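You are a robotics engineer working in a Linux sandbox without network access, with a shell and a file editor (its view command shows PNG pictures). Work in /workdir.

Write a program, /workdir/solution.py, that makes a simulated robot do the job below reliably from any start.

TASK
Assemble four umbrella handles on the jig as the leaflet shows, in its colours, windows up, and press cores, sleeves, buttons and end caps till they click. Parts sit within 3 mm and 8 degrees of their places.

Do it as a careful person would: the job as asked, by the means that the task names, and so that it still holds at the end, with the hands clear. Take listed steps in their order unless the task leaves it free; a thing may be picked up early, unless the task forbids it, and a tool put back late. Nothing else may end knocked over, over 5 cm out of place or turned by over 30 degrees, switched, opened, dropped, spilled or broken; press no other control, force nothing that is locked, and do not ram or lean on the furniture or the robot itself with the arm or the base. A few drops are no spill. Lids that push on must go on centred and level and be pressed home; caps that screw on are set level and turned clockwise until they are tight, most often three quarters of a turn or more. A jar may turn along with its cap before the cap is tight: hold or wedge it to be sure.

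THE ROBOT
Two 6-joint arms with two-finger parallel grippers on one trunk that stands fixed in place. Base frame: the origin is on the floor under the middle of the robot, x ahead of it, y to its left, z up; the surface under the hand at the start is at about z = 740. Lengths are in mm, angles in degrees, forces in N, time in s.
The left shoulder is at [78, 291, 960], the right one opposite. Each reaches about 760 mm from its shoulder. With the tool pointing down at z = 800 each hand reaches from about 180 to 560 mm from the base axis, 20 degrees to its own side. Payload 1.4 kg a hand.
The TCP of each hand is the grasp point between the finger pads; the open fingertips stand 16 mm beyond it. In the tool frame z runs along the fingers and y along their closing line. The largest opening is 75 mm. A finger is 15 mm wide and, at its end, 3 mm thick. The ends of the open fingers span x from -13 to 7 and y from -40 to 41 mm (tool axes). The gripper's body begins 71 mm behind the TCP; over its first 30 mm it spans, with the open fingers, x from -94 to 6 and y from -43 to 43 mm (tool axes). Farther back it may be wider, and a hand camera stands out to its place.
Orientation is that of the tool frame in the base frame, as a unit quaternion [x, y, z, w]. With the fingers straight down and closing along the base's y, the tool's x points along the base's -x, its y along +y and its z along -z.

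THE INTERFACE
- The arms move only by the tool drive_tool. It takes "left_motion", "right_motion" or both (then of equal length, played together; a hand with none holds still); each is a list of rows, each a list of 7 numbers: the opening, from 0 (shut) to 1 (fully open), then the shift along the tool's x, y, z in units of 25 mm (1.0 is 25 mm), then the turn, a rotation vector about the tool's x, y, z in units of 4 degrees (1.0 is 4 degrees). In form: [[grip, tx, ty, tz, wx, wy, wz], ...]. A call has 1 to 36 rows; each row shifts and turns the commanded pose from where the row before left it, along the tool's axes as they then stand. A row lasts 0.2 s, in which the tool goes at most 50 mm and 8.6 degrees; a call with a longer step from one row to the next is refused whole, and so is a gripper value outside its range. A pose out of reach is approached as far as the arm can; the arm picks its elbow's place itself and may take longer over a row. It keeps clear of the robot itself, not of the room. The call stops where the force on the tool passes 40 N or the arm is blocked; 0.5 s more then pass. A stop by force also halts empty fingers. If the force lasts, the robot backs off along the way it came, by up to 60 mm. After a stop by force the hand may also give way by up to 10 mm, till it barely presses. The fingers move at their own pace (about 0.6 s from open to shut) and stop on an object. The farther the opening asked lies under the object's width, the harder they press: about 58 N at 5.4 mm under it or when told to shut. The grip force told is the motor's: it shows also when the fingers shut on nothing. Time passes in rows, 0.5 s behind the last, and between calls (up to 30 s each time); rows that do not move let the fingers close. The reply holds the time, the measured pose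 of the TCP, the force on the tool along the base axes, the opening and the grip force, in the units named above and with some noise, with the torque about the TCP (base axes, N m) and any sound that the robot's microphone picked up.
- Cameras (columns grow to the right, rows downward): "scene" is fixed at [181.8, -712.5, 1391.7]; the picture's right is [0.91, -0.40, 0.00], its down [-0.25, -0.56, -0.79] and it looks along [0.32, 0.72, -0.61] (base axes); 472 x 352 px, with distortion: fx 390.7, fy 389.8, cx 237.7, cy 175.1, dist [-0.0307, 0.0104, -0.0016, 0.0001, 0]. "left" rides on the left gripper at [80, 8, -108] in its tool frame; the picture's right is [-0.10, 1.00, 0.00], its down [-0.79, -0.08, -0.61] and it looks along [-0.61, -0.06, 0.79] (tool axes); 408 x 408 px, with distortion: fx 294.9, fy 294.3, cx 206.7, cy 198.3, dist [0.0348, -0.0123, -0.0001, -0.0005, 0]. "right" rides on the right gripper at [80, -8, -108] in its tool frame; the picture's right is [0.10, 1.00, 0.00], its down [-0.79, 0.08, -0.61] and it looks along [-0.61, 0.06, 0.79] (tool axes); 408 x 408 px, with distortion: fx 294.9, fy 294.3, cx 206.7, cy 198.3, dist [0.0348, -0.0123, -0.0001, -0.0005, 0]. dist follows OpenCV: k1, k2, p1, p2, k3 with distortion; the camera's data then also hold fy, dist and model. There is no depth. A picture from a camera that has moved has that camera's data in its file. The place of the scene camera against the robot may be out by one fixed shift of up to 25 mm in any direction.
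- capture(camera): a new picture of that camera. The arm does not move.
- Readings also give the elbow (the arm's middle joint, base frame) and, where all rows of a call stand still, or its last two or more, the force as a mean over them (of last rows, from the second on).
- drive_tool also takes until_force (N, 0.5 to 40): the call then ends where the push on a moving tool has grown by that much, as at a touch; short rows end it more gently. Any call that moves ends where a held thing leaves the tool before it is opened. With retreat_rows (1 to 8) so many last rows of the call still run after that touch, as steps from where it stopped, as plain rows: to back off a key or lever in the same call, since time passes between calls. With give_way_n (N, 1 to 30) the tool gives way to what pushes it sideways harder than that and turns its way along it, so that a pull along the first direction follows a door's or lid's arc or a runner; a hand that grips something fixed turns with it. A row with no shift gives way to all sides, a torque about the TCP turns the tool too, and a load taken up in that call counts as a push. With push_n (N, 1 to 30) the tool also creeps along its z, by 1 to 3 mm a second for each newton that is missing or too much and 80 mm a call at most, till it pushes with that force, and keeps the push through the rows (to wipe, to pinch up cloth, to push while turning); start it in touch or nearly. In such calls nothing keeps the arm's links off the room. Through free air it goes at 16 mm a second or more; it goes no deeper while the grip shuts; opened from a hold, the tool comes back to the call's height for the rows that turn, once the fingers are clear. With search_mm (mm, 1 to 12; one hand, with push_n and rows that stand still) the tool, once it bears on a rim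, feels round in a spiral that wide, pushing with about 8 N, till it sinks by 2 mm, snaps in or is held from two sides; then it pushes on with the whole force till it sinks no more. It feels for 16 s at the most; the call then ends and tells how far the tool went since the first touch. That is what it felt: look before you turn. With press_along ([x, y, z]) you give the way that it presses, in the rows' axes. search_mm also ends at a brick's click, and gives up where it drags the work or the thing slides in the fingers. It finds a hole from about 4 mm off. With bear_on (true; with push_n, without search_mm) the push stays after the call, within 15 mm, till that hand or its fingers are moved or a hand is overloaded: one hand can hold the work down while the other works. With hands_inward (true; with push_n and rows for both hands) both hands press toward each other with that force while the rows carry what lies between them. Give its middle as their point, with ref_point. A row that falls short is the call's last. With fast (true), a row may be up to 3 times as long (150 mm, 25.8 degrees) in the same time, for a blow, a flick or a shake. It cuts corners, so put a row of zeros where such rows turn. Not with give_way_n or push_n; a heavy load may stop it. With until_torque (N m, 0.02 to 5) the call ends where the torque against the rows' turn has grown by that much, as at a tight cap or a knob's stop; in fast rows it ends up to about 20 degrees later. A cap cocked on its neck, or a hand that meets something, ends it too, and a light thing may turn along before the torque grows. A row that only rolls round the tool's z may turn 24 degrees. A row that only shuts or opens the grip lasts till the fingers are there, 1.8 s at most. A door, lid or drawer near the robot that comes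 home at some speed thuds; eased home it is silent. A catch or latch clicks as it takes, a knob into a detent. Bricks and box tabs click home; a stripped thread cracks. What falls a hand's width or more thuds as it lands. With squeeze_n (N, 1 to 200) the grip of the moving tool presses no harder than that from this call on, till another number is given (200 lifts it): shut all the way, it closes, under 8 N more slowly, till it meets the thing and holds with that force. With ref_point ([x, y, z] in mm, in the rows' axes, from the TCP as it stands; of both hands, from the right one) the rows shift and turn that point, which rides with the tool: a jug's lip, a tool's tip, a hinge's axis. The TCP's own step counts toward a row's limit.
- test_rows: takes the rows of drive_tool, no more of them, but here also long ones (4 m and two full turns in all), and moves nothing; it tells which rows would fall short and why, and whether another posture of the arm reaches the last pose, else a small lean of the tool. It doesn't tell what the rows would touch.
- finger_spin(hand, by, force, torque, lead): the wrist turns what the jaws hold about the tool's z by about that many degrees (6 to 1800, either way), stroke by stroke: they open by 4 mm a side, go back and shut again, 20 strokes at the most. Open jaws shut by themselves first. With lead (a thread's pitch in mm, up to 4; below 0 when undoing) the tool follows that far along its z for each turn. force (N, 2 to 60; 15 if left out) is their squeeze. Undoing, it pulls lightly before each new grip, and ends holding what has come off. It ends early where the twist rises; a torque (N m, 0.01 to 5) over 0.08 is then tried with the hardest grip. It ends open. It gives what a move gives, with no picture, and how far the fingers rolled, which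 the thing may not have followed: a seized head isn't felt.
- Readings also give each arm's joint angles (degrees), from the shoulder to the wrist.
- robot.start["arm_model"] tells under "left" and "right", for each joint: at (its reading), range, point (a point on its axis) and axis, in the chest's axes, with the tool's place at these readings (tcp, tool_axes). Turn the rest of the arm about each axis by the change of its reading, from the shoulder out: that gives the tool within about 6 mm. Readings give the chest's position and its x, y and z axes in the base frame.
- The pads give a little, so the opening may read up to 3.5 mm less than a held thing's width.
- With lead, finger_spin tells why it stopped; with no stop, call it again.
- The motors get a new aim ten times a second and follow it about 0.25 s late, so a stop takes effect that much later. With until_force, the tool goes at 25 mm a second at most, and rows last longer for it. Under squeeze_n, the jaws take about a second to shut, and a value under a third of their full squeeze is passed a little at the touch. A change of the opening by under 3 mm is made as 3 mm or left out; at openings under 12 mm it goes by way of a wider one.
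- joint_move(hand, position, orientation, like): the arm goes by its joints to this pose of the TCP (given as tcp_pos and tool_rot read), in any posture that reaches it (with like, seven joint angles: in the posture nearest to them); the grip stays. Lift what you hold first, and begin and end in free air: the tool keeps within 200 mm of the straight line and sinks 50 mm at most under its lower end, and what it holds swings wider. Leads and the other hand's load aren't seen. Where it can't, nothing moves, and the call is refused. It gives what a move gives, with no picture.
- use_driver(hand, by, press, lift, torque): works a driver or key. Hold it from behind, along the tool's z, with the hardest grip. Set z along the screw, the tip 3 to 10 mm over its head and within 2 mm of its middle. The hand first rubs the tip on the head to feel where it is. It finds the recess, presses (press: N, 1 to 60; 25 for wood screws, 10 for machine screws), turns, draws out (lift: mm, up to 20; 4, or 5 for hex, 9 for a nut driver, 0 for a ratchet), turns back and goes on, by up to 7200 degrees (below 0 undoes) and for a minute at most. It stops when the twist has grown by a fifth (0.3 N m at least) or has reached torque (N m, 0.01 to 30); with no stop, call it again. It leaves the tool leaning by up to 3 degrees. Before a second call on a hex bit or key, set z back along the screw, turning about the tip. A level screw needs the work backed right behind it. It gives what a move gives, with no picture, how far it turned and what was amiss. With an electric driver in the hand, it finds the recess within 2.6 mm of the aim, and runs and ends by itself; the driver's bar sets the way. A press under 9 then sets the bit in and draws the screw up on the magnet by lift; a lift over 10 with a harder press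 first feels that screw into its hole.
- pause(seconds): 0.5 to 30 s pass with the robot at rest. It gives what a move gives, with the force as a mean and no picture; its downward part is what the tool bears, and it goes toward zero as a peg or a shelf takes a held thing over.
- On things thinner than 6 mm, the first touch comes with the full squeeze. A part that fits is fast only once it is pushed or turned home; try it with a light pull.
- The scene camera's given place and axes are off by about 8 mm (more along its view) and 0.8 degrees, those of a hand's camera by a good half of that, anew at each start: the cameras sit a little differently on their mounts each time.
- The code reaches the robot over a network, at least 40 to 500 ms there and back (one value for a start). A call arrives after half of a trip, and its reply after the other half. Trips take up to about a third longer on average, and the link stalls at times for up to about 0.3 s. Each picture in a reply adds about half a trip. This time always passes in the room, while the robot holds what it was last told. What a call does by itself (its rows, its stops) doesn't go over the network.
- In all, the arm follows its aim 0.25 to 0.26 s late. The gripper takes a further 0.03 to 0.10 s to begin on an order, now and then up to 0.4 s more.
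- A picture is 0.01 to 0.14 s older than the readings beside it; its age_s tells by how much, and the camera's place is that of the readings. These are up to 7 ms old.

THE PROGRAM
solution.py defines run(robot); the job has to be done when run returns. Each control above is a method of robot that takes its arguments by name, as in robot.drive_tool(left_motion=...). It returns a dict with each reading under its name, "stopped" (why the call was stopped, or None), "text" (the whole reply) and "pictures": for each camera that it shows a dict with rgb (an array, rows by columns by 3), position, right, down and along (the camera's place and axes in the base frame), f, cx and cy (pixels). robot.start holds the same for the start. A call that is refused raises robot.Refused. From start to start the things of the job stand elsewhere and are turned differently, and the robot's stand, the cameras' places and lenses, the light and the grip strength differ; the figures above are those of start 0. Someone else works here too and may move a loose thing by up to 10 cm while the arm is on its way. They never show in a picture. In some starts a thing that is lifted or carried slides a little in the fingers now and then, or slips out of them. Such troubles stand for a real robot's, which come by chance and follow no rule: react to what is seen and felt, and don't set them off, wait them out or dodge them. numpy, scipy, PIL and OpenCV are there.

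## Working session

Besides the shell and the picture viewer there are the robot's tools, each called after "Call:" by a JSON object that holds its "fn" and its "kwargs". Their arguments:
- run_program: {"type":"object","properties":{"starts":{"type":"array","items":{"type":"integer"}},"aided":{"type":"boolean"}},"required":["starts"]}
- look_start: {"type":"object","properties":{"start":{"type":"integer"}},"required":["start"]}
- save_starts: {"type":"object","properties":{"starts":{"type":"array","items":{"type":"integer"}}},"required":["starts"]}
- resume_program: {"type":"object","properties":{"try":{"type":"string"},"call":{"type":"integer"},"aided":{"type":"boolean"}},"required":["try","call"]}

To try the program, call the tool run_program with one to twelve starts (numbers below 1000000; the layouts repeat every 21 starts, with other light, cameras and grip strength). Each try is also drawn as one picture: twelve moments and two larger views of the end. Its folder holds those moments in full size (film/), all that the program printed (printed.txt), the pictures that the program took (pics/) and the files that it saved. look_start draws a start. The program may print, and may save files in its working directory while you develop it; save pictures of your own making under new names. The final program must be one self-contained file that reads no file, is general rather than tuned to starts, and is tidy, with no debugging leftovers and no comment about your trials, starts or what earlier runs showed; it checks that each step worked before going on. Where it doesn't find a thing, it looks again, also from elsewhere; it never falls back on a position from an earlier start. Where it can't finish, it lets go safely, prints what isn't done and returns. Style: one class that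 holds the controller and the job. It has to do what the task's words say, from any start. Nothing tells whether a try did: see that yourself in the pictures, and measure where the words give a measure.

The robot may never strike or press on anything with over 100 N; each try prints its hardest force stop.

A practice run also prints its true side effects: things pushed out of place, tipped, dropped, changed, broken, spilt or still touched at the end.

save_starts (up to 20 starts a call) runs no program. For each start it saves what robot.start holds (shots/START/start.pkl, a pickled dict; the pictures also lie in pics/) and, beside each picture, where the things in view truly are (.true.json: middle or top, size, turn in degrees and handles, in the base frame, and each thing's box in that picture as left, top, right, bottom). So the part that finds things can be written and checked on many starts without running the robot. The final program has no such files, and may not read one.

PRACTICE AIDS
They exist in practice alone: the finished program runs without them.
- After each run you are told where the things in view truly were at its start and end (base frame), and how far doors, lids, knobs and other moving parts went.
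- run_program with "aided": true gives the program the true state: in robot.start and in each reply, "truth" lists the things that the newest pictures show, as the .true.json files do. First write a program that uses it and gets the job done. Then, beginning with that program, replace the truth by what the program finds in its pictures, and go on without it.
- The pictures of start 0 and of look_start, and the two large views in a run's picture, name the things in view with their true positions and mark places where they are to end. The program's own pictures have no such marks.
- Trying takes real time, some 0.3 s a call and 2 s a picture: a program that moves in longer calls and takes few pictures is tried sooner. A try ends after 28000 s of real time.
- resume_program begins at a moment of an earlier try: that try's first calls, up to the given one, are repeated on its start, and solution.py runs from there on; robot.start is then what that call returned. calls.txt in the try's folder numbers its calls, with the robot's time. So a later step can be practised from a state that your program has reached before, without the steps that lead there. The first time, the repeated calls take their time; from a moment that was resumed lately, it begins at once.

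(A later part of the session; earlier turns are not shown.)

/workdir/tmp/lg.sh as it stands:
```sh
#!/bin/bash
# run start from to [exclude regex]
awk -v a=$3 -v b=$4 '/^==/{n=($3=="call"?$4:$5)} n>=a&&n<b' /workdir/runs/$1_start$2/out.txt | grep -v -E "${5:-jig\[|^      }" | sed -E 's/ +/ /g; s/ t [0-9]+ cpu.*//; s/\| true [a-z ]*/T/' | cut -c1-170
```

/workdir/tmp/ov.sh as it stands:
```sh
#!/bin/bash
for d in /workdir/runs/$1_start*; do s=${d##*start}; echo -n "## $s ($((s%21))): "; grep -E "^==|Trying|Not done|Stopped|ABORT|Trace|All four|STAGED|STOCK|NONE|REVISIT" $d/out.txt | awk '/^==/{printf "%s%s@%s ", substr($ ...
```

```bash
cd /workdir && bash tmp/ov.sh 032; bash tmp/lg.sh 032 73 0 120 | head -70
```

```text
## 109 (4): SURVEY cle@77 S cor0@102 cor1@145 cor2@190 cor3@230 cat0@266 cat1@321 cat2@356 cat3@390 sle0@430 [arm met something on its w] sle0@447 sle1@493 sle2@533 sle3@580 [sleeve does not go in] sle3@670 but0@708 S but0@733 S but0@837 S but0@861 S but0@882 but1@939 S but1@961 but2@1012 but3@1062 S but3@1084 cap0@1133 cap1@1177 cap2@1218 cap3@1256 [All four handles are assem] end@1309 
## 69 (6): SURVEY cor0@78 cor1@129 cor2@171 cor3@214 cat0@256 cat1@287 cat2@334 cat3@383 S cat3@403 sle0@437 sle1@479 sle2@526 sle3@571 but0@622 S but0@648 but1@696 but2@747 S but2@772 but3@820 [arm met something on its w] but3@826 cap0@880 cap1@928 cap2@980 cap3@1018 [All four handles are assem] end@1063 
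## 70 (7): SURVEY cle@81 S cor0@103 cor1@147 cor2@184 cor3@226 cat0@269 cat1@322 cat2@353 cat3@393 sle0@431 sle1@476 sle2@525 sle3@573 but0@615 S but0@641 but1@694 but2@749 but3@802 cap0@849 cap1@900 cap2@941 cap3@978 [All four handles are assem] end@1013 
## 71 (8): SURVEY cle@81 S [arm met something on its w] cor0@123 cor1@172 cor2@212 cor3@257 cat0@296 S cat0@324 cat1@372 cat2@408 cat3@442 [fingers do not get round t] cat3@460 S cat3@487 S cat3@512 sle0@548 sle1@594 sle2@634 sle3@683 but0@729 S but0@755 but1@809 but2@862 but3@923 cap0@980 cap1@1027 cap2@1064 cap3@1106 [All four handles are assem] end@1146 
## 73 (10): SURVEY cle@81 [Trying again: no hand can ] cle@88 [Trying again: no hand can ] cle@100 [Trying again: no hand can ] cle@106 [Trying again: no hand can ] cle@112 [Trying again: no hand can ] cle@118 [Trying again: no hand can ] cle@124 [Trying again: no hand can ] cle@130 [Trying again: no hand can ] cle@136 [Trying again: no hand can ] cle@142 [Trying again: no hand can ] cle@148 [Trying again: no hand can ] cle@154 [fingers missed the catch] cor0@171 cor1@215 cor2@263 cor3@300 cat0@343 cat1@397 cat2@440 [Trying again: no hand can ] cat2@455 [Trying again: no hand can ] cat2@461 [Trying again: no hand can ] cat2@468 NONE cat2@482 S cat2@506 cat3@550 SURVEY [Trying again: no hand can ] cat3@611 [Trying again: no hand can ] cat3@617 [Trying again: no hand can ] cat3@634 NONE cat3@648 SURVEY NONE cat3@714 SURVEY NONE cat3@780 SURVEY NONE cat3@847 SURVEY NONE cat3@913 SURVEY NONE cat3@978 SURVEY NONE cat3@1044 SURVEY NONE cat3@1112 SURVEY NONE cat3@1178 SURVEY NONE cat3@1244 SURVEY NONE sle0@1309 sle1@1359 sle2@1411 but0@1460 S but0@1485 but1@1538 S but1@1560 but2@1612 cap0@1660 cap1@1753 cap2@1795 [Not done: catch of handle ] end@1833 
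## 75 (12): SURVEY cle@78 S cor0@101 cor1@142 cor2@184 cor3@226 cat0@265 S cat0@285 [catch is not where it was ] cat0@294 [arm met something on its w] cat0@330 cat1@367 cat2@421 cat3@453 sle0@487 sle1@544 sle2@588 sle3@639 but0@677 S but0@700 but1@756 but2@816 but3@867 cap0@921 cap1@965 cap2@1004 cap3@1045 [All four handles are assem] end@1085 
## 80 (17): SURVEY cle@82 S S cor0@133 S cor0@154 cor1@197 cor2@238 cor3@284 cat0@319 cat1@357 cat2@394 cat3@433 S cat3@454 sle0@493 sle1@539 sle2@590 sle3@643 but0@698 S but0@722 but1@773 but2@827 but3@880 cap0@932 cap1@972 cap2@1010 cap3@1055 [All four handles are assem] end@1100 
## 82 (19): SURVEY cle@75 S S cor0@118 cor1@170 cor2@214 cor3@256 cat0@295 cat1@323 cat2@365 [Trying again: a pose is ou] cat2@392 cat3@428 S cat3@451 sle0@492 sle1@532 sle2@577 sle3@622 but0@668 but1@715 S but1@737 but2@785 but3@835 cap0@887 cap1@924 cap2@958 cap3@993 [All four handles are assem] end@1029 
## 84 (0): SURVEY cle@82 S S S cor0@152 cor1@193 cor2@232 cor3@272 cat0@311 cat1@342 cat2@375 cat3@418 sle0@468 sle1@509 sle2@550 sle3@597 but0@643 S but0@665 S but0@771 S but0@792 but1@846 but2@898 [button does not go in] but2@1025 but3@1078 cap0@1134 cap1@1177 cap2@1215 cap3@1252 [All four handles are assem] end@1292 
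## 87 (3): SURVEY cle@76 S S S cor0@147 cor1@189 cor2@232 cor3@271 cat0@307 cat1@342 cat2@371 cat3@411 sle0@446 sle1@489 sle2@529 sle3@574 but0@617 but1@666 but2@712 S but2@740 but3@799 cap0@847 cap1@892 cap2@937 cap3@977 [All four handles are assem] end@1014 
## 93 (9): SURVEY cor0@77 cor1@119 cor2@164 cor3@205 cat0@242 cat1@277 cat2@321 S cat2@343 cat3@375 S cat3@396 S cat3@417 sle0@460 sle1@525 sle2@574 sle3@614 but0@658 S but0@679 but1@730 S but1@754 S but1@861 S but1@888 [arm met something on its w] but1@995 NONE but1@1009 SURVEY S but1@1086 [button does not go in] but1@1205 [button does not go in] but1@1327 [button does not go in] but1@1452 [button does not go in] but1@1564 NONE but1@1581 SURVEY NONE but1@1646 SURVEY [button does not go in] but1@1817 [button does not go in] but2@1928 SURVEY but3@2034 cap0@2091 cap2@2133 cap3@2177 [Not done: button of handle] end@2217 
## 99 (15): SURVEY cle@76 S S cor0@127 cor1@171 cor2@214 cor3@259 cat0@301 cat1@346 S cat1@369 cat2@459 cat3@495 S cat3@518 sle0@580 sle1@619 sle2@659 sle3@704 but0@744 S but0@772 but1@826 but2@878 but3@932 cap0@985 cap1@1031 cap2@1064 cap3@1107 [All four handles are assem] end@1148 
 find_jig left True Q 0.78 (521 70 782) yaw 0 tilt 0
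 find_jig right True Q 0.79 (521 69 782) yaw -1 tilt 0
STOCK call 81 fixtures [[353.0, -218.0, 745.0], 'tray (467 -240 751) yaw -1 tilt 0', [506.0, 407.0, 745.0], [702.0, 685.0, 880.0], [709.0, -16.0, 880.0]]
FIND_ALL True
== clear call 81
 inspect[81+5] beige catch (551 0 753) yaw 157 tilt 3 s0.76 -> (551 0 752) yaw 165 tilt 3 s0.64 T(553 0 753) yaw 157.0 tilt 0
 stage? beige catch (551 0 752) yaw 165 tilt 3 s0.64 direct None
Trying again: no hand can take the catch
 in shift_aside < clear_jig < persist call 86
== clear call 88
 inspect[88+10] beige catch (551 0 752) yaw 165 tilt 3 s0.64 -> (551 -1 752) yaw 160 tilt 2 s0.76 T(553 0 753) yaw 157.0 tilt 0
 stage? beige catch (551 -1 752) yaw 160 tilt 2 s0.76 direct None
Trying again: no hand can take the catch
 in shift_aside < clear_jig < persist call 98
== clear call 100
 inspect[100+4] beige catch (551 -1 752) yaw 160 tilt 2 s0.76 -> (552 -1 753) yaw 164 tilt 2 s0.70 T(553 0 753) yaw 157.0 tilt 0
 stage? beige catch (552 -1 753) yaw 164 tilt 2 s0.70 direct None
Trying again: no hand can take the catch
 in shift_aside < clear_jig < persist call 104
== clear call 106
 inspect[106+4] beige catch (552 -1 753) yaw 164 tilt 2 s0.70 -> (551 -0 752) yaw 158 tilt 2 s0.72 T(553 0 753) yaw 157.0 tilt 0
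 stage? beige catch (551 -0 752) yaw 158 tilt 2 s0.72 direct None
Trying again: no hand can take the catch
 in shift_aside < clear_jig < persist call 110
== clear call 112
 inspect[112+4] beige catch (551 -0 752) yaw 158 tilt 2 s0.72 -> (551 -1 752) yaw 161 tilt 3 s0.74 T(553 0 753) yaw 157.0 tilt 0
 stage? beige catch (551 -1 752) yaw 161 tilt 3 s0.74 direct None
Trying again: no hand can take the catch
 in shift_aside < clear_jig < persist call 116
== clear call 118
 inspect[118+4] beige catch (551 -1 752) yaw 161 tilt 3 s0.74 -> (551 -0 753) yaw 155 tilt 2 s0.73 T(553 0 753) yaw 157.0 tilt 0
 stage? beige catch (551 -0 753) yaw 155 tilt 2 s0.73 direct None
Trying again: no hand can take the catch
 in shift_aside < clear_jig < persist call 122
```

```bash
cd /workdir && cat src/c_models.py && cat tmp/s1.py && cat tmp/v1.py && ls runs/032_start73 | head -30
```

```text
# ---------------------------------------------------------------------------------- the things

TABLE, PEG_HEIGHT, PITCH = 740., 781.8, 80.
PEGS = PITCH * np.array([1.5, .5, -.5, -1.5])
SCREWS = np.array(list(product((-64, -12.82), (-149.54, 149.54), [-33.85])))
SLEEVES = ('black', 'blue', 'pink', 'teal')
BUTTONS = ('red', 'white', 'black', 'yellow')


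def finger_shape(gap):
    """The fingers' edges, and the hand as it hides things from its camera, in the tool's frame."""
    edges, solids = [], [block(-94, 7, -48, 48, -100, -64), block(-94, 7, -gap / 2 - 33, gap / 2 + 33, -72, -63.5)]
    for side in (-1, 1):
        def corners(*points):
            return [(x, side * (gap / 2 + y), z) for x, y, z in points]
        edges.append(path(corners((5.85, 2.83, 15.7), (6.05, 7.45, -11.17), (6.2, 17.88, -36.47)), step=2))
        edges.append(line(*corners((5.8, .1, 15.76), (5.8, 1.7, 15.76)), step=.5))
        if gap > 40:
            edges.append(path(corners((4, 0, 15.9), (-5, 0, 15.9), (-17.24, .04, 2.5), (-28.97, .8, -10.6),
                                      (-43.2, 1.8, -26.2))))
        for cuts in (((16, -5, 2.8), (-11, -29.5, 7.5)), ((-11, -29.5, 7.5), (-56, -78, 28), (-64, -94, 28))):
            solids.append(np.array(corners(*[(x, y, z) for z, back, thick in cuts for x in (back, 6) for y in (0, thick)])))
    return shape(edges, solids)


def jig_shape(half=159.49, thick=17.33, top=13.95, plate=-33.85, front=-74.15, lx=9.20, lh=5.77, lw=13.72, ih=3.54, iw=4.87,
              collar=8.94, cl=13.95, pin=4.88, pl=24.31, er=3.65, sr=4.28):
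    edges = [line((x, -half, z), (x, half, z), step=7, weight=weight)
             for x, z, weight in ((0, top, .5), (thick, top, .5), (front, plate, .5), (0, plate, .2))]
    solids = [block(0, thick, -half, half, plate, top), block(front, thick, -half, half, plate - 8, plate)]
    for side in (-1, 1):
        y = side * half
        edges.append(path([(thick, y, top), (0, y, top), (0, y, plate), (front, y, plate)], step=4))
    edges += [arc(z, sr, y, x, count=10, weight=.5)[:, [2, 1, 0, 5, 4, 3, 6, 7]] for x, y, z in SCREWS]
    for y in PEGS:
        edges += [rectangle(lx - lh, lx + lh, y - lw, y + lw, top), rectangle(lx - ih, lx + ih, y - iw, y + iw, top),
                  flanks((-cl, y, 0), (0, y, 0), collar, step=3.3), flanks((-pl, y, 0), (-cl, y, 0), pin, step=3.3),
                  arc(-cl, collar, y, count=14, weight=.5), arc(-pl, er, y, count=8, weight=.5)]
        solids += [drum(-cl, 0, collar, y), drum(-pl, -cl, pin, y)]
    return shape(edges, solids)


def core_shape(front=26.46, back=-1.96, radius=16.76, stem=5.68, tail=-26.46, flat=11.81, f0=2.45, f1=21.36, fw=12.64, s0=7.84, s1=16.07,
               sw=12.35, rim=16.37, brim=16.66):
    edges = [flanks((back, 0, 0), (front - 1, 0, 0), radius, step=2), flanks((tail, 0, 0), (back, 0, 0), stem, step=2),
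             arc(front, rim), arc(back, brim), arc(tail, stem, start=-80, end=80, count=7, weight=.6)]
    slot = [rectangle(s0, s1, -sw, sw, flat, step=2, weight=.7), rectangle(f0, f1, -fw, fw, flat, step=2, weight=.4)]
    body = drum(f0, f1, radius)
    body[:, 2] = np.minimum(body[:, 2], flat)
    return marked(edges, slot, [body, drum(back, f0, radius), drum(f1, front, rim), drum(tail, back, stem)])


def sleeve_shape(front=42., back=-35.6, radius=18.85, rim=19.45, brim=19.15, boss=8.55, tail=-42., w0=17.25, w1=35.5, ww=6.8,
                 bulge=19.75):
    angle, sill = np.degrees(np.arcsin(ww / radius)), np.sqrt(radius ** 2 - ww ** 2)
    edges = [flanks((back + 2, 0, 0), (front - 1, 0, 0), bulge, step=3.5), arc(front, rim), arc(back, brim, weight=.6),
             arc(tail, boss, count=20, weight=.6), flanks((tail, 0, 0), (back, 0, 0), boss, weight=.6)]
    window = [arc(x, radius, start=-.7 * angle, end=.7 * angle, count=8) for x in (w0, w1)]
    window += [line((w0 + 2, y, sill), (w1 - 2, y, sill), step=1.3) for y in (-ww, ww)]
    return marked(edges, window, [drum(back, front, brim), drum(tail, back, boss)])


def cap_shape(front=6.5, back=-5.8, radius=20., rim=19.8, brim=19.):
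    edges = [flanks((back + 1, 0, 0), (front, 0, 0), radius, step=1.5), arc(front, rim, count=48), arc(back, brim, count=48)]
    return shape(edges, [np.vstack([drum(front, front, rim), drum(back, back, brim)])])


def rounded_square(half, low, high, lower, upper):
    """Corners (y, z) of a square whose lower and upper corners are rounded."""
    corners = []
    for y, z, radius, start in ((half, high, upper, 0), (half, low, lower, 90), (-half, low, lower, 180), (-half, high, upper, 270)):
        centre = np.array([y, z]) - radius * np.sign([y, z])
        corners += [centre + radius * np.array([np.sin(a), np.cos(a)]) for a in np.radians(start + np.arange(4) * 30)]
    return np.array(corners + corners[:1])


def catch_shape(thick=3.27, half=11.3, low=-12.86, high=11.8, lower=8.38, upper=5.94, ih=7.56, il=-9.58, iu=8.72, ir=4.92, hx=8.63, hy=6.32,
                top=11.34, under=9.97, rib=12.7):
    outer, inner = rounded_square(half, low, high, lower, upper), rounded_square(ih, il, iu, ir, 2)
    edges = [path([(x, y, z) for y, z in ring[:-1]], step=2.2, weight=weight)
             for x in (-thick, thick) for ring, weight in ((outer, 1), (inner, .6))]
    edges += [line((-hx, y, rib), (hx, y, rib), step=1.8) for y in (-hy, hy)] + [rectangle(-hx, hx, -hy, hy, under, step=1.8, weight=.7)]
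    edges += [line((x, 1.8 - hy, top), (x, hy - 1.8, top), step=1.3, weight=.7) for x in (-hx, hx)]
    solids = [np.array([(x, y, z) for x in (-thick, thick) for y, z in (*outer[i:i + 3], *inner[i:i + 3])]) for i in range(0, 16, 2)]
    return shape(edges, solids + [block(-hx, hx, -hy, hy, under, top)])


def button_shape(hx=8.16, hy=5.58, hz=4.15, radius=1.4):
    inner = np.array([hx, hy, hz]) - radius
    corners = block(*np.c_[-inner, inner].ravel())
    edges = [flanks(a, b, radius, step=1.3) for a, b in product(corners, corners) if (a < b).sum() == (a != b).sum() == 1]
    box = inner + .8 * radius
    return shape(edges, [block(*np.c_[-box, box].ravel())])


def tray_shape():
    """The holder with two rails; its frame is in the middle of its plate's top."""
    edges = [rectangle(-42.2, 42.2, -121.5, 121.5, 0, step=8), block_edges(13.5, 37.7, -113.5, 113.5, 0, 7.8, step=8)]
    edges += [line((x, -113.5, z), (x, 113.5, z), step=8)
              for x, z in ((-29.4, 0), (-29.4, 12.5), (-24.3, 12.5), (-16.4, 12.5), (-11.6, 12.5), (-11.6, 0))]
    return shape(edges, [block(-42.2, 42.2, -121.5, 121.5, -10, 0), block(13.5, 37.7, -113.5, 113.5, 0, 7.8),
                         block(-29.4, -11.6, -113.5, 113.5, 0, 12.5)])


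def hand_points(gap):
    """Points on the hand's skin, in the tool's frame: fingers, body, wrist and camera; one set for each gap."""
    return SKIN[:, :3] + np.multiply.outer(gap / 2, SKIN[:, 3:] * (0, 1, 0))


SKIN = np.array(
    [(x, side * y, z, side)
     for z, back, thick in ((16, -5, 2.8), (12, -9, 3.5), (7, -13.5, 4.4), (1, -18.5, 5.4), (-7, -26, 6.8), (-16, -34, 9.5),
                            (-26, -43, 13.7), (-38, -57, 18.5), (-54, -78, 23))
     for x in np.linspace(back, 6.2, 3 if z > 10 else 5) for side in (-1, 1) for y in (0, thick)]
    + list(product((-94, -69, -44, -19, 7), (-46, -23, 0, 23, 46), (-68,), (0,)))
    + list(product((-94, -44, 7), (-46, 46), (-101,), (0,))) + list(product((-80, -8), (-32, 0, 32), (-135, -175), (0,)))
    + [(x, y, z, 0) for x, z in ((62, -86), (96, -112), (112, -136), (35, -112)) for y in (-32, -11, 11, 32)], float)
PAD = shift(3.55, 0, -7)                                            # the tool's place from where its pads meet a round part


def headroom(poses):
    """How far the camera, the gripper's body and the fingertips at tool poses stay above the height that they need."""
    corners = np.array([(100, 0, -116, 1), (-94, 0, -68, 1), (-78, 0, -54, 1), (-5, 0, 16, 1), (6, 0, 16, 1)])
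    return (poses[..., 2, :] @ corners.T - (5, 5, 4, -.5, -.5)).min(-1)


def grasp_set(rows, symmetries):
    """Grasps from rows of the tool's pose on the part, the part's width there and a cost."""
    poses, widths, costs = map(np.array, zip(*rows))
    return Record(poses=poses, widths=widths, costs=costs, symmetries=symmetries)


def round_grasps(station, width, best_pitch, most_pitch):
    """Grasps across a round part; the last entry of a row tells whether it can go on the jig so."""
    for lean, pitch, flip in product(range(-180, 180, 10), range(-24, 61, 6), (0, 180)):
        pose = shift(station) @ turn('x', lean) @ turn('z', flip) @ turn('y', -pitch) @ DOWN @ PAD
        yield pose, width, ((pitch - best_pitch) / 18) ** 2, abs(lean) <= 30 and pitch <= most_pitch and not flip


def pinch(rotation, point):
    """The tool's pose that puts the middle of the fingertips' lower edge at a point, and no corner below it."""
    slope = np.clip(-rotation[2, 0] / .35, -1, 1)
    position = point - apply(rotation, (.5 + 2.5 * slope, 0, 15 - 1.5 * abs(slope)))
    position[2] = point[2] - apply(rotation, [(-5, 0, 16), (6, 0, 16)])[:, 2].min()
    return shift(*position) @ rotation


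def tips_on(tool, point):
    """The pose of a tool, turned as it is, that puts the lowest edge of its fingertips on a point."""
    return frame(tool[:3, :3], point) @ shift(np.clip(100 * tool[2, 0], -5, 5) - .5, 0, -16)


def small_grasps(level, sides):
    """Grasps of a catch or button: across y from above for the jig, and across any of the sides to move it."""
    for pitch in range(0, 36, 5):
        yield pinch(turn('y', -pitch) @ DOWN, np.array([0, 0, level])), sides[0][1], ((pitch - 12) / 15) ** 2, True
    for (base, width), angle, flip, bite, aside in product(sides, range(-180, 180, 6), (0, 180), (6, 3.5, 1), (0, -3, 3)):
        pose = base @ turn('z', flip) @ turn('y', -angle) @ DOWN @ shift(aside - .5, 0, bite - 16)
        yield pose, width, (6 - bite) ** 2 / 25 + aside ** 2 / 8, False


def rough_grasps(model, pose):
    """Grasps that aren't square with a small part at a pose, for tight places."""
    turns = inv(frame(pose[:3, :3])) @ np.array([turn('z', yaw) @ turn('y', -pitch) @ turn('x', side) @ DOWN for yaw in range(-120, 121, 10)
                                                 for pitch in range(-18, 49, 6) for side in range(-30, 31, 10)])
    x, y, z = np.moveaxis(apply(inv(turns), np.vstack(model.solids + [model.edges[::3, :3]])), -1, 0)
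    for bite, aside in product((6, 4, 2, 0, -3, -6), (0, -3, 3, -6, 6)):
        def between(margin):
            return (z < bite + margin) & (x - aside < 5.5 + margin) & (x - aside > -5.5 - margin - .9 * (bite - z))
        low, high = (side * np.where(between(3), side * y, -20).max(1) for side in (-1, 1))
        share, span = between(-1.5).mean(1), sum(np.where(between(-1.5), side * y, -20).max(1) for side in (-1, 1))
        for row in np.flatnonzero((share > .2) & (span > .75 * (high - low))):
            cost = 5 + 6 * max(0, .55 - share[row]) + aside ** 2 / 20
            yield turns[row] @ shift(aside - .5, (low[row] + high[row]) / 2, bite - 16), high[row] - low[row], cost


def grounded(model, rotation):
    """The pose of a shape that is turned so and stands on z = 0."""
    return shift(z=-apply(rotation, np.vstack(model.solids))[:, 2].min()) @ rotation


def settled(kind, pose):
    """The pose in which a catch or button comes to rest that was let go at a tilt."""
    up = max(((rest @ symmetry)[2] for rest in kind.rests for symmetry in kind.grasps.symmetries), key=lambda up: up[:3] @ pose[2, :3])
    floor = apply(pose, np.vstack(kind.shape.solids))[:, 2].min()
    return frame(pose[:3, :3] @ cv2.Rodrigues(np.cross(up[:3], pose[2, :3]))[0], (*pose[:2, 3], max(floor, TABLE) + up[3]))


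def fallen(pose):
    """Where to look for a part that has dropped from a pose."""
    return shift(z=TABLE + 10 - pose[2, 3]) @ pose


def kind(name, model, grasps, seat, symmetries, rests, tilts=(), leaning=(), patch=None, **facts):
    """A kind of part.

    It goes to its seat (from the peg's root) along `way`, nose first.  It is clear of its mate
    `clear` before the seat, meets it at `entry`, is surely in it at `inside` and is let go at `short`.
    It lies turned by one of `rests`, or `leaning` on a rail; let go at one of `tilts`, it rights itself.
    """
    rows = list(grasps)
    rests, leaning, tilts = ([grounded(model, rotation) for rotation in turns]
                             for turns in ([np.eye(4), *rests], leaning, [np.eye(4), *tilts]))
    return Record(name=name, shape=model, seat=np.array(seat), grasps=grasp_set([row[:3] for row in rows], symmetries),
                  fitting=grasp_set([row[:3] for row in rows if row[3]], symmetries),
                  rests=rests, leaning=leaning, tilts=tilts,
                  patch=patch or model.solids, middle=patch[0].mean(0) if patch else np.zeros(3), **facts)


def part_kinds():
    """The kinds of parts in the leaflet's order."""
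    same, half = np.eye(4), turn('z', 180)
    pushed = dict(way=np.array([1., 0, 0]), round=True, short=0., contrast=(1., 1.), play=(1.2, 1.2), rests=[],
                  tolerance=(2, .5, .5, 2, 1.5, 1.5))
    dropped = dict(way=np.array([0., 0, -1]), round=False, aside=(0, 0), lift=0.)
    catch_sides = [(same, 22.5), (shift(z=10) @ turn('z', 90), 17.2)]
    button_sides = [(same, 11.2), (turn('z', 90), 16.3), (turn('x', 90), 8.4)]
    kinds = [
        kind('core', core_shape(), round_grasps(9, 33.2, 25, 42), (-41.8, 0, 0), nose=26.5, clear=20, entry=9, inside=5.8, aside=(0, .3), lift=0.,
             colours=['black'] * 4, area=(700, 2200), symmetries=[same], **pushed),
        kind('catch', catch_shape(), small_grasps(-1., catch_sides), (-29.85, 0, 4.2), nose=13, clear=32, entry=21.3, inside=18.1, short=10.5,
             play=(.75, 2), tolerance=(.4, .9, 1.5, 3, 2, 1.5), contrast=(.7, 2.5), colours=['beige'] * 4, area=(90, 750),
             symmetries=[same, half], rests=[turn('y', 77), turn('x', 90)],
             tilts=[turn(axis, side * angle) for axis, angle in (('x', 15), ('y', 6)) for side in (-1, 1)], **dropped),
        kind('sleeve', sleeve_shape(), round_grasps(-4, 39.3, 14, 42), (-55.6, 0, 0), nose=42, clear=62, entry=30.2, inside=27, aside=(0, .8),
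             lift=2.2, colours=SLEEVES, area=(1300, 4300), symmetries=[same], **pushed),
        kind('button', button_shape(), small_grasps(.3, button_sides), (-29.5, 0, 21), nose=4.2, clear=16, entry=4., inside=2.6, short=0.,
             play=(1, 1), tolerance=(.5, .5, 1.2, 3, 3, 1.5), contrast=(.6, 3), colours=BUTTONS, area=(55, 400),
             symmetries=[same, half, turn('x', 180), turn('y', 180)], rests=[turn('x', 90), turn('y', 90)],
             leaning=[turn('x', 40), turn('y', 25), turn('y', 50)],
             tilts=[turn(axis, side * 22) for axis in 'xy' for side in (-1, 1)], **dropped),
        kind('cap', cap_shape(), round_grasps(-.5, 40, 30, 54), (-97.8, 0, 0), nose=6.5, clear=20, entry=6.5, inside=4.6, aside=(0, -.6), lift=0.,
             colours=['white'] * 4, area=(130, 800), symmetries=[turn('x', roll) for roll in range(-30, 31, 10)],
             patch=[np.vstack([arc(x, 20, start=-52, end=52, count=7)[:, :3] for x in (-4, 6)])], **pushed)]
    return {entry.name: entry for entry in kinds}


# usage: run start call[:x,y]...   draws looks with the model of the jig and held part
from v1 import *
run,s=sys.argv[1],int(sys.argv[2]); L=looks(run,s); K=part_kinds(); ims=[]
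size=int(os.environ.get('SZ',400)); sc=float(os.environ.get('SC',3)); ov=int(os.environ.get('OV',1))
for a in sys.argv[3:]:
    n=int(a); n=min({d['n'] for d in L},key=lambda m:abs(m-n)); D=[d for d in L if d['n']==n]; d=D[-1]; v=lview(d); items=[]
    loc=[e for e in D if e['tag']=='loc']
    if loc: items.append((inv(loc[-1]['pose'])@loc[-1]['thing'],K[loc[-1]['kind']].shape,(0,255,0)))
    elif d['grip'] is not None: items.append((inv(d['camera'])@d['grip'],K[d['held']].shape,(0,255,0)))
    items.append((inv(d['pose'])@d['jig'],jig_shape(),(0,0,255)))
    c=project(v.lens,items[0][0][:3,3]) if len(items)>1 else project(v.lens,apply(inv(d['camera']),(0,0,40)))
    ims.append(label(draw(v,items if ov else [],sc,crop=c,size=size),'%d %s'%(n,d['h'])))
cv2.imwrite('tmp/o.png',grid(ims,int(os.environ.get('COLS',4))))
import sys;sys.path.insert(0,'/workdir/dev')
from dv import *
def view(f):
    d=load(f); v=prepare(d['pic'],d['table']); v.pose=d['pose']; v.blockers=finger_shape(d['gap']).planes@d['camera']; return d,v
if __name__=='__main__':
    out,s,cols,size=sys.argv[1],float(sys.argv[2]),int(sys.argv[3]),int(sys.argv[4]); ims=[]
    for pat in sys.argv[5:]:
        for f in sorted(glob.glob(pat)):
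            d,v=view(f); c=project(v.lens,apply(inv(d['camera']),(0,0,12)))
            ims.append(label(draw(v,[],s,crop=c,size=size),f.split('/')[1][4:]+' '+f.split('/')[-1][4:-4]))
    cv2.imwrite(out,grid(ims,cols))
calls.txt
film
film.png
looks.pkl
out.txt
pics
printed.txt
solution.py
start.pkl
state_0081.pkl
state_0088.pkl
state_0100.pkl
state_0106.pkl
state_0112.pkl
state_0118.pkl
state_0124.pkl
state_0130.pkl
state_0136.pkl
state_0142.pkl
state_0148.pkl
state_0154.pkl
state_0171.pkl
state_0215.pkl
state_0263.pkl
state_0300.pkl
state_0343.pkl
state_0397.pkl
state_0440.pkl
state_0455.pkl
state_0461.pkl
```

```bash
cd /workdir && SC=2 SZ=500 COLS=3 python tmp/s1.py 032 73 83 85 92 95 98 104 && bash tmp/lg.sh 032 73 150 172 | head -40
```

```text
== clear call 154
 inspect[154+5] beige catch (551 -0 753) yaw 156 tilt 2 s0.71 -> (553 -6 753) yaw 164 tilt 2 s0.53 T(553 0 753) yaw 157.0 tilt 0
 stage? beige catch (553 -6 753) yaw 164 tilt 2 s0.53 direct None
 pick[159] right cost 21.6 w 25.9 open 39.9 [ -2.8 6.3 18.9 -19.3 -34.3 -156.6] tool [ 20. -18. 3.]
 locate[162] catch hidden [ 0. 0. 0. -0. 0. 0.] T(553 0 753) yaw 157.0 tilt 0
 locate[164] catch hidden [ 0. 0. 0. -0. 0. 0.] T(553 0 753) yaw 157.0 tilt 0
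 locate[166] catch hidden [ 0. 0. 0. -0. 0. 0.] T(553 0 753) yaw 157.0 tilt 0
 settle 0.40 in 1 
Trying again: the fingers missed the catch
 in pick < shift_aside < clear_jig < persist call 169
== core 0 call 171
 inspect[171+4] black core (355 -147 766) yaw -2 tilt 4 s0.96 -> (359 -148 766) yaw -0 tilt 1 s0.81 T(359 -147 767) yaw -180.0 tilt 90
 pick[175] left cost 0.0 w 33.2 open 47.2 [ 2.9 0. 5. 0. -24. 0. ] tool [ -1. -24. 0.]
 locate[178] core True [-1.67 0.79 0.09 0.52 -0.48 0.05] T(359 -147 767) yaw -180.0 tilt 90
 locate[180] core True [-0.81 0.22 0.84 0.59 0.73 0.21] T(359 -147 767) yaw -180.0 tilt 90
 locate[182] core True [-0.75 0.64 0.62 0.41 0.35 0.17] T(359 -147 767) yaw -180.0 tilt 90
 settle 0.80 in 3 
 grip[188] gap 33.5 Q 0.47 [-0.74 0.07 0.28 0.06 -0.21 -0.42] 
 mount[188]
 grip[190] gap 33.5 Q 0.45 [-0.59 0.03 0.05 0.05 -0.69 -0.4 ] 
 grip[193] gap 33.5 Q 0.46 [-0.16 0. -0.24 0.02 -0.75 -0.19] 
 grip[195] gap 33.5 Q 0.48 [-0.06 -0.07 -0.3 -0.06 -0.44 -0.34] 
 settle 1.37 in 4 
 grip[200] gap 33.5 Q 0.47 [ 0.14 -0.01 -0.41 -0.01 -0.22 -0. ] 
 settle 1.10 in 4 
 slide 9.7 (-0.1 0.1) r[ 1.4 -0.5 0.2] -> 5.5 (1.0 -0.2) r[ 1.2 0. -0. ]
 entered[205] [0. 0.25]
 slide 5.5 (1.0 -0.2) r[ 1.2 0. -0. ] -> 0.8 (1.2 -0.5) r[ 0. 1. -0.2]
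 [211] REPLY heard: snap
 press[212] True at [20.9 -0. -0. ] of 20.9 [ 2.05 0.03 -0.28]
 MOUNTED core 0 clicks 1
```

View /workdir/tmp/o.png

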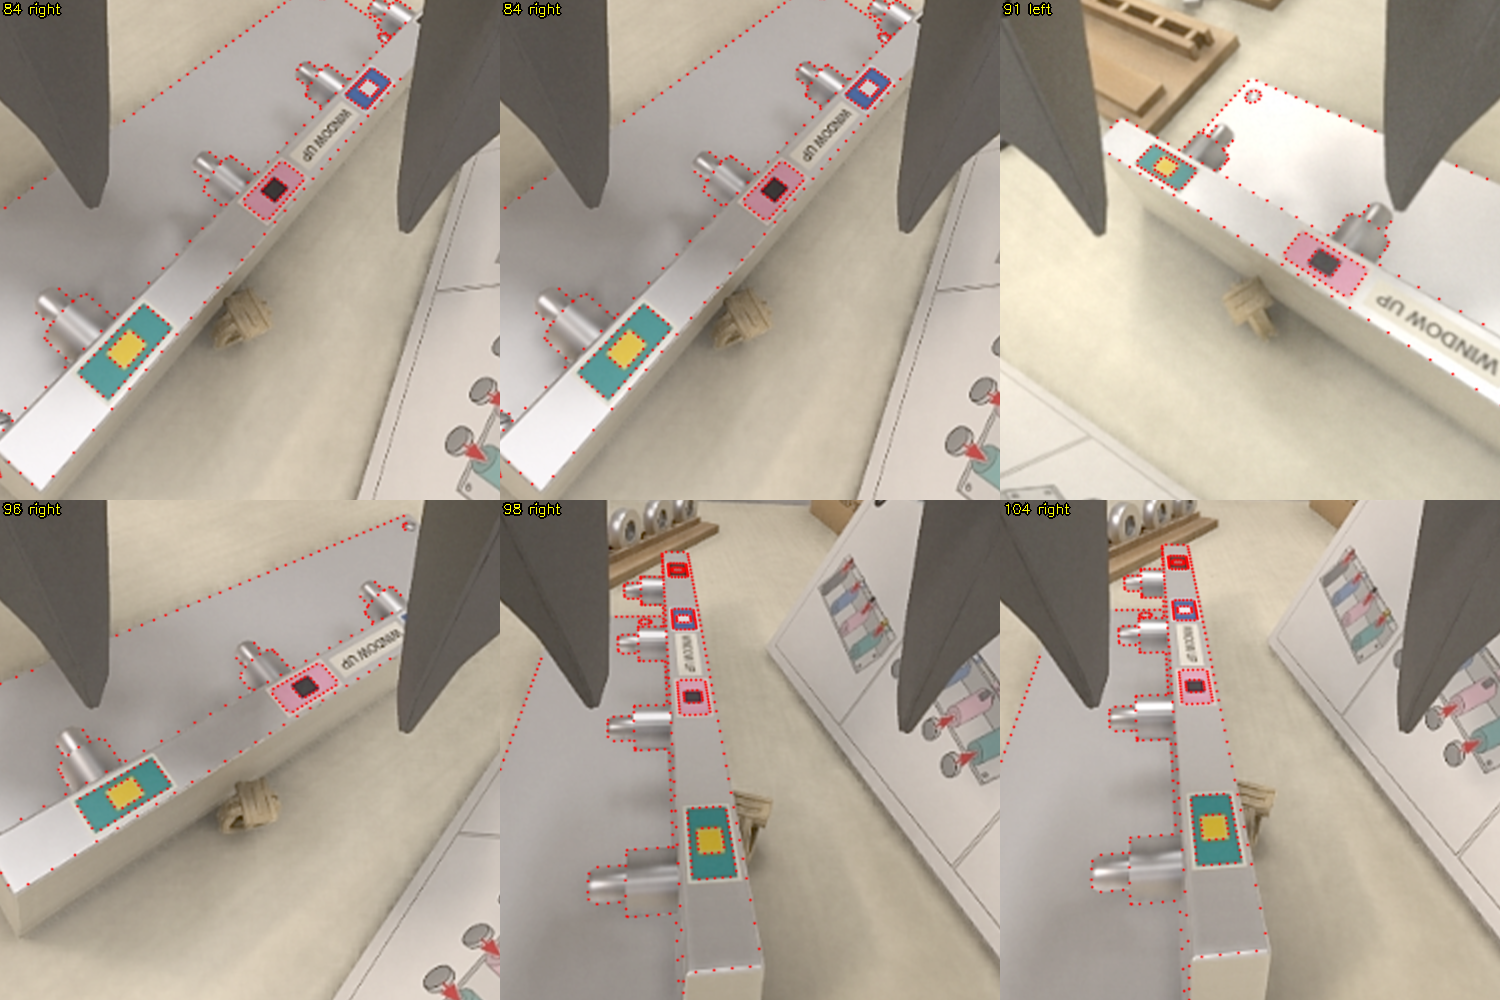

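```bash
cd /workdir && ls runs/032_start73/film; bash tmp/lg.sh 032 73 440 720 "jig\[|^      |grip|settle|slide|REPLY|nudge" | grep -E "^==|inspect|stage|pick|Trying|NONE|STOCK|locate" | head -70
```

```text
00_0s.png
01_49s.png
02_135s.png
03_248s.png
04_418s.png
05_817s.png
06_1017s.png
07_1394s.png
08_1717s.png
09_2118s.png
10_2887s.png
11_3059s.png
== catch 2 call 440
 inspect[440+13] beige catch (553 -6 753) yaw 164 tilt 2 s0.53 -> (552 -18 746) yaw -88 tilt 76 s0.70 T(554 -17 746) yaw 92.0 tilt 77
 stage? beige catch (552 -18 746) yaw -88 tilt 76 s0.70 direct None
Trying again: no hand can take the catch
== catch 2 call 455
 inspect[455+4] beige catch (552 -18 746) yaw -88 tilt 76 s0.70 -> (553 -18 746) yaw -86 tilt 77 s0.67 T(554 -17 746) yaw 92.0 tilt 77
 stage? beige catch (553 -18 746) yaw -86 tilt 77 s0.67 direct None
Trying again: no hand can take the catch
== catch 2 call 461
 inspect[461+5] beige catch (553 -18 746) yaw -86 tilt 77 s0.67 -> (554 -18 746) yaw -82 tilt 77 s0.48 T(554 -17 746) yaw 92.0 tilt 77
 stage? beige catch (554 -18 746) yaw -82 tilt 77 s0.48 direct None
Trying again: no hand can take the catch
== catch 2 call 468
 inspect[468+14] beige catch (554 -18 746) yaw -82 tilt 77 s0.48 -> NONE T(554 -17 746) yaw 92.0 tilt 77
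== catch 2 call 482
 inspect[482+5] beige catch (272 -112 753) yaw -22 tilt 0 s0.96 -> (273 -112 753) yaw -23 tilt 1 s0.92 T(274 -112 753) yaw -23.0 tilt 0
 stage? beige catch (273 -112 753) yaw -23 tilt 1 s0.92 direct None
 pick[487] left cost 0.0 w 17.2 open 31.2 [ 0. 7.8 16.3 -42.1 -42.1 -82.7] tool [ -52. -34. -103.]
 locate[490] catch True [-1.2 0.85 0.09 1.15 -0.17 -0.64] T(274 -112 753) yaw -23.0 tilt 0
 locate[492] catch True [-0.22 0.81 0.49 -0.46 0.01 -0.36] T(274 -112 753) yaw -23.0 tilt 0
 locate[494] catch True [ 0.2 -1.07 0.29 -0.39 -0.07 0.24] T(274 -112 753) yaw -23.0 tilt 0
== catch 2 call 506
 inspect[506+4] beige catch (416 494 753) yaw 75 tilt 0 s0.92 -> (416 495 753) yaw 74 tilt 2 s0.90 T(415 497 753) yaw 75.0 tilt 0
 pick[510] left cost 0.0 w 22.5 open 36.5 [ -1.3 0. 16. 0. -15. 0. ] tool [ 8. -12. 74.]
 locate[512] catch True [ 1.12 -1.07 0.3 0.58 -2.26 0.68] T(415 497 753) yaw 75.0 tilt 0
 locate[514] catch True [-0.07 -0.24 -0.51 0.23 -0.03 0.16] T(415 497 753) yaw 75.0 tilt 0
 locate[516] catch True [-0.19 0. -0.47 0.24 0.04 0.16] T(415 497 753) yaw 75.0 tilt 0
== catch 3 call 550
STOCK call 604 fixtures [[298.0, 206.0, 745.0], [359.0, -206.0, 745.0], 'tray (468 -240 751) yaw -1 tilt 0', [507.0, 407.0, 745.0], [700.0, 700.0, 880.0], [735.0, -23.0, 
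 inspect[604+5] beige catch (549 -17 746) yaw 101 tilt 73 s0.55 -> (552 -18 746) yaw 88 tilt 76 s0.71 T(554 -17 746) yaw 92.0 tilt 77
 stage? beige catch (552 -18 746) yaw 88 tilt 76 s0.71 direct None
Trying again: no hand can take the catch
== catch 3 call 611
 inspect[611+4] beige catch (552 -18 746) yaw 88 tilt 76 s0.71 -> (552 -19 746) yaw 91 tilt 76 s0.71 T(554 -17 746) yaw 92.0 tilt 77
 stage? beige catch (552 -19 746) yaw 91 tilt 76 s0.71 direct None
Trying again: no hand can take the catch
== catch 3 call 617
 inspect[617+15] beige catch (552 -19 746) yaw 91 tilt 76 s0.71 -> (555 -17 746) yaw 105 tilt 77 s0.57 T(554 -17 746) yaw 92.0 tilt 77
 stage? beige catch (555 -17 746) yaw 105 tilt 77 s0.57 direct None
Trying again: no hand can take the catch
== catch 3 call 634
 inspect[634+14] beige catch (555 -17 746) yaw 105 tilt 77 s0.57 -> NONE T(554 -17 746) yaw 92.0 tilt 77
== catch 3 call 648
STOCK call 701 fixtures [[272.0, 348.0, 745.0], [359.0, -236.0, 745.0], 'tray (466 -242 751) yaw -1 tilt 1', [507.0, 408.0, 745.0], [694.0, 703.0, 880.0], [709.0, -29.0, 
 inspect[701+13] beige catch (380 -356 763) yaw 132 tilt 1 s0.43 -> NONE | no truth near
== catch 3 call 714
STOCK call 767 fixtures [[269.0, 280.0, 745.0], [364.0, -227.0, 745.0], 'tray (467 -241 750) yaw -1 tilt 0', [507.0, 408.0, 745.0], [700.0, 700.0, 880.0], [709.0, -14.0, 
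 inspect[767+13] beige catch (554 -17 745) yaw 89 tilt 73 s0.44 -> NONE T(554 -17 746) yaw 92.0 tilt 77
```

```bash
cd /workdir && for d in runs/*_start10 runs/*_start31 runs/*_start52; do echo "## $d"; grep -E -A9 "^== clear" $d/out.txt 2>/dev/null | grep -E "inspect|pick|Trying|STAGED|grip" | sed -E 's/ +/ /g' | cut -c1-190 | head -6; done 2>&1 | tail -50; cat src/a_geom.py | sed -n 1,120p
```

```text
## runs/020_start10
## runs/021_start10
## runs/025_start31
 inspect[82+4] beige catch (552 -9 753) yaw 158 tilt 2 s0.65 -> (554 -11 751) yaw 167 tilt 2 s0.51 | true beige catch (553 0 753) yaw 157.0 tilt 0
 pick[86] right cost 15.9 w 26.4 open 40.4 [ -2.3 8.9 17. -10.1 -46.1 -158.3] tool [ 30. -12. 3.]
Trying again: the catch is not where it was seen
 in pick < shift_aside < clear_jig < persist call 91
 inspect[93+5] beige catch (558 -28 763) yaw 168 tilt 5 s0.51 -> (552 -8 753) yaw 156 tilt 2 s0.63 | true beige catch (553 0 753) yaw 157.0 tilt 0
 pick[98] right cost 24.5 w 26.3 open 40.3 [ -3.1 8.4 17.2 -9. -45.2 -146.5] tool [ 30. -12. 3.]
## runs/027_start52
 inspect[80+10] beige catch (553 -2 753) yaw -173 tilt 1 s0.53 -> (554 -1 753) yaw 162 tilt 2 s0.65 | true beige catch (553 0 753) yaw 157.0 tilt 0
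 pick[90] right cost 19.8 w 27.4 open 41.4 [ -2.7 7.7 14.2 -11.2 -45.7 -152.8] tool [ 30. -12. 3.]
"""Assembles four umbrella handles on the jig: cores, catches, sleeves, buttons, end caps.

Lengths are in mm and angles in degrees.  A pose is a 4 x 4 matrix.  The frame of the jig and of
every part has x along the pegs toward the jig's wall and z up, as the part sits when assembled.
"""
from contextlib import suppress
from functools import partial
from itertools import product
from types import SimpleNamespace as Record

import cv2
import numpy as np
from numpy.linalg import inv, norm
from scipy.linalg import block_diag
from scipy.spatial import ConvexHull
from scipy.spatial.transform import Rotation

# ---------------------------------------------------------------------------------- poses


def frame(rotation=None, position=(0, 0, 0)):
    pose = np.eye(4)
    pose[:3, 3] = position
    if rotation is not None:
        pose[:3, :3] = rotation
    return pose


def twist(vector):
    """The pose for a shift (three numbers) and a rotation vector (three more)."""
    return frame(cv2.Rodrigues(np.radians(np.array(vector[3:], float)))[0], vector[:3])


def untwist(pose):
    return np.r_[pose[:3, 3], Rotation.from_matrix(pose[:3, :3]).as_rotvec(degrees=True)]


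def shift(x=0., y=0., z=0.):
    return frame(position=(x, y, z))


def turn(axis, angle):
    return twist(np.r_[0, 0, 0, np.eye(3)['xyz'.index(axis)] * angle])


def apply(pose, points):
    """Points under a pose, or under each of a stack of poses."""
    moved = np.asarray(points, float) @ np.swapaxes(pose[..., :3, :3], -1, -2)
    return moved + (pose[:3, 3] if pose.ndim == 2 else pose[..., None, :3, 3])


def unit(vectors):
    return vectors / (norm(vectors, axis=-1, keepdims=True) + 1e-12)


def skew(v):
    return np.array([[0, -v[2], v[1]], [v[2], 0, -v[0]], [-v[1], v[0], 0]])


def adjoint(pose):
    """Takes a small twist about the axes of `pose` to the same twist in its parent frame."""
    rotation = pose[:3, :3]
    return np.block([[rotation, np.radians(skew(pose[:3, 3]) @ rotation)], [np.zeros((3, 3)), rotation]])


def spread(shifts, turns):
    """The covariance of a twist with these standard deviations."""
    return np.diag(np.r_[np.broadcast_to(shifts, 3), np.broadcast_to(turns, 3)].astype(float) ** 2)


# ---------------------------------------------------------------------------------- arms

MIRROR = {'right': np.ones((4, 4)), 'left': np.outer([1, -1, 1, 1], [1, -1, 1, 1])}
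AXES = np.array([[0, 0, 1], [0, 1, 0], [0, 1, 0], [0, 1, 0], [1, 0, 0], [0, 1, 0]], float)
PIVOTS = np.array([[60, -300, 960], [80, -300, 960], [80, -300, 1224], [20, -300, 1469],
                   [20, -300, 1543], [20, -300, 1543]], float)
TOOL_AT_ZERO = frame([[1, 0, 0], [0, 0, 1], [0, -1, 0]], (64, -133.7, 1543))
LOWEST_JOINTS = np.array([-70, -60, 36, -84, 20, -113])
HIGHEST_JOINTS = np.array([100, 110, 168, 84, 160, 113])
DOWN = turn('y', 180)


def forward(hand, joints):
    """The tool's pose, and its twist (in its own axes) for a degree of each joint."""
    pose, axes, pivots = np.eye(4), [], []
    for axis, pivot, angle in zip(AXES, PIVOTS, joints):
        axes.append(pose[:3, :3] @ axis)
        pivots.append(apply(pose, pivot))
        rotation = cv2.Rodrigues(axis * np.radians(angle))[0]
        pose = pose @ frame(rotation, pivot - rotation @ pivot)
    pose = pose @ TOOL_AT_ZERO
    shifts = np.radians(np.cross(axes, pose[:3, 3] - pivots)) @ pose[:3, :3]
    signs = MIRROR[hand][0, :3]
    jacobian = np.c_[shifts * signs, np.array(axes) @ pose[:3, :3] * signs * signs[1]].T
    return pose * MIRROR[hand], jacobian


def inverse(hand, poses):
    """The joint angles for tool poses, and how many degrees they stay inside their limits."""
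    poses = poses * MIRROR[hand]
    x, y, z, tip = (poses[..., :3, i] for i in range(4))
    wrist = tip - 44 * x - 166.3 * z - PIVOTS[0]
    heading = np.arctan2(wrist[..., 1], wrist[..., 0])
    across = np.stack([-np.sin(heading), np.cos(heading), 0 * heading], -1)
    slope = np.arctan2(np.cos(heading) * z[..., 0] + np.sin(heading) * z[..., 1], z[..., 2])
    slope = (slope + np.pi / 2) % (2 * np.pi) - np.pi / 2
    out = np.hypot(wrist[..., 0], wrist[..., 1]) - 20 - 74 * np.sin(slope)
    up = wrist[..., 2] - 74 * np.cos(slope)
    upper, fore, kink = 264, np.hypot(60, 245), np.arctan2(60, 245)
    stretch = (out ** 2 + up ** 2 - upper ** 2 - fore ** 2) / (2 * upper * fore)
    bend = np.arccos(np.clip(stretch, -1, .96))
    shoulder = np.arctan2(out, up) - np.arctan2(fore * np.sin(bend), upper + fore * np.cos(bend))
    joints = np.degrees(np.stack([
        heading, shoulder, bend + kink, slope - shoulder - bend - kink,
        np.arccos(np.clip((across * z).sum(-1), -1, 1)),
        np.arctan2((across * x).sum(-1), (across * y).sum(-1))], -1))
    room = np.minimum(joints - LOWEST_JOINTS, HIGHEST_JOINTS - joints).min(-1)
    return joints, room - 60 * np.maximum(stretch - .96, 0)
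```

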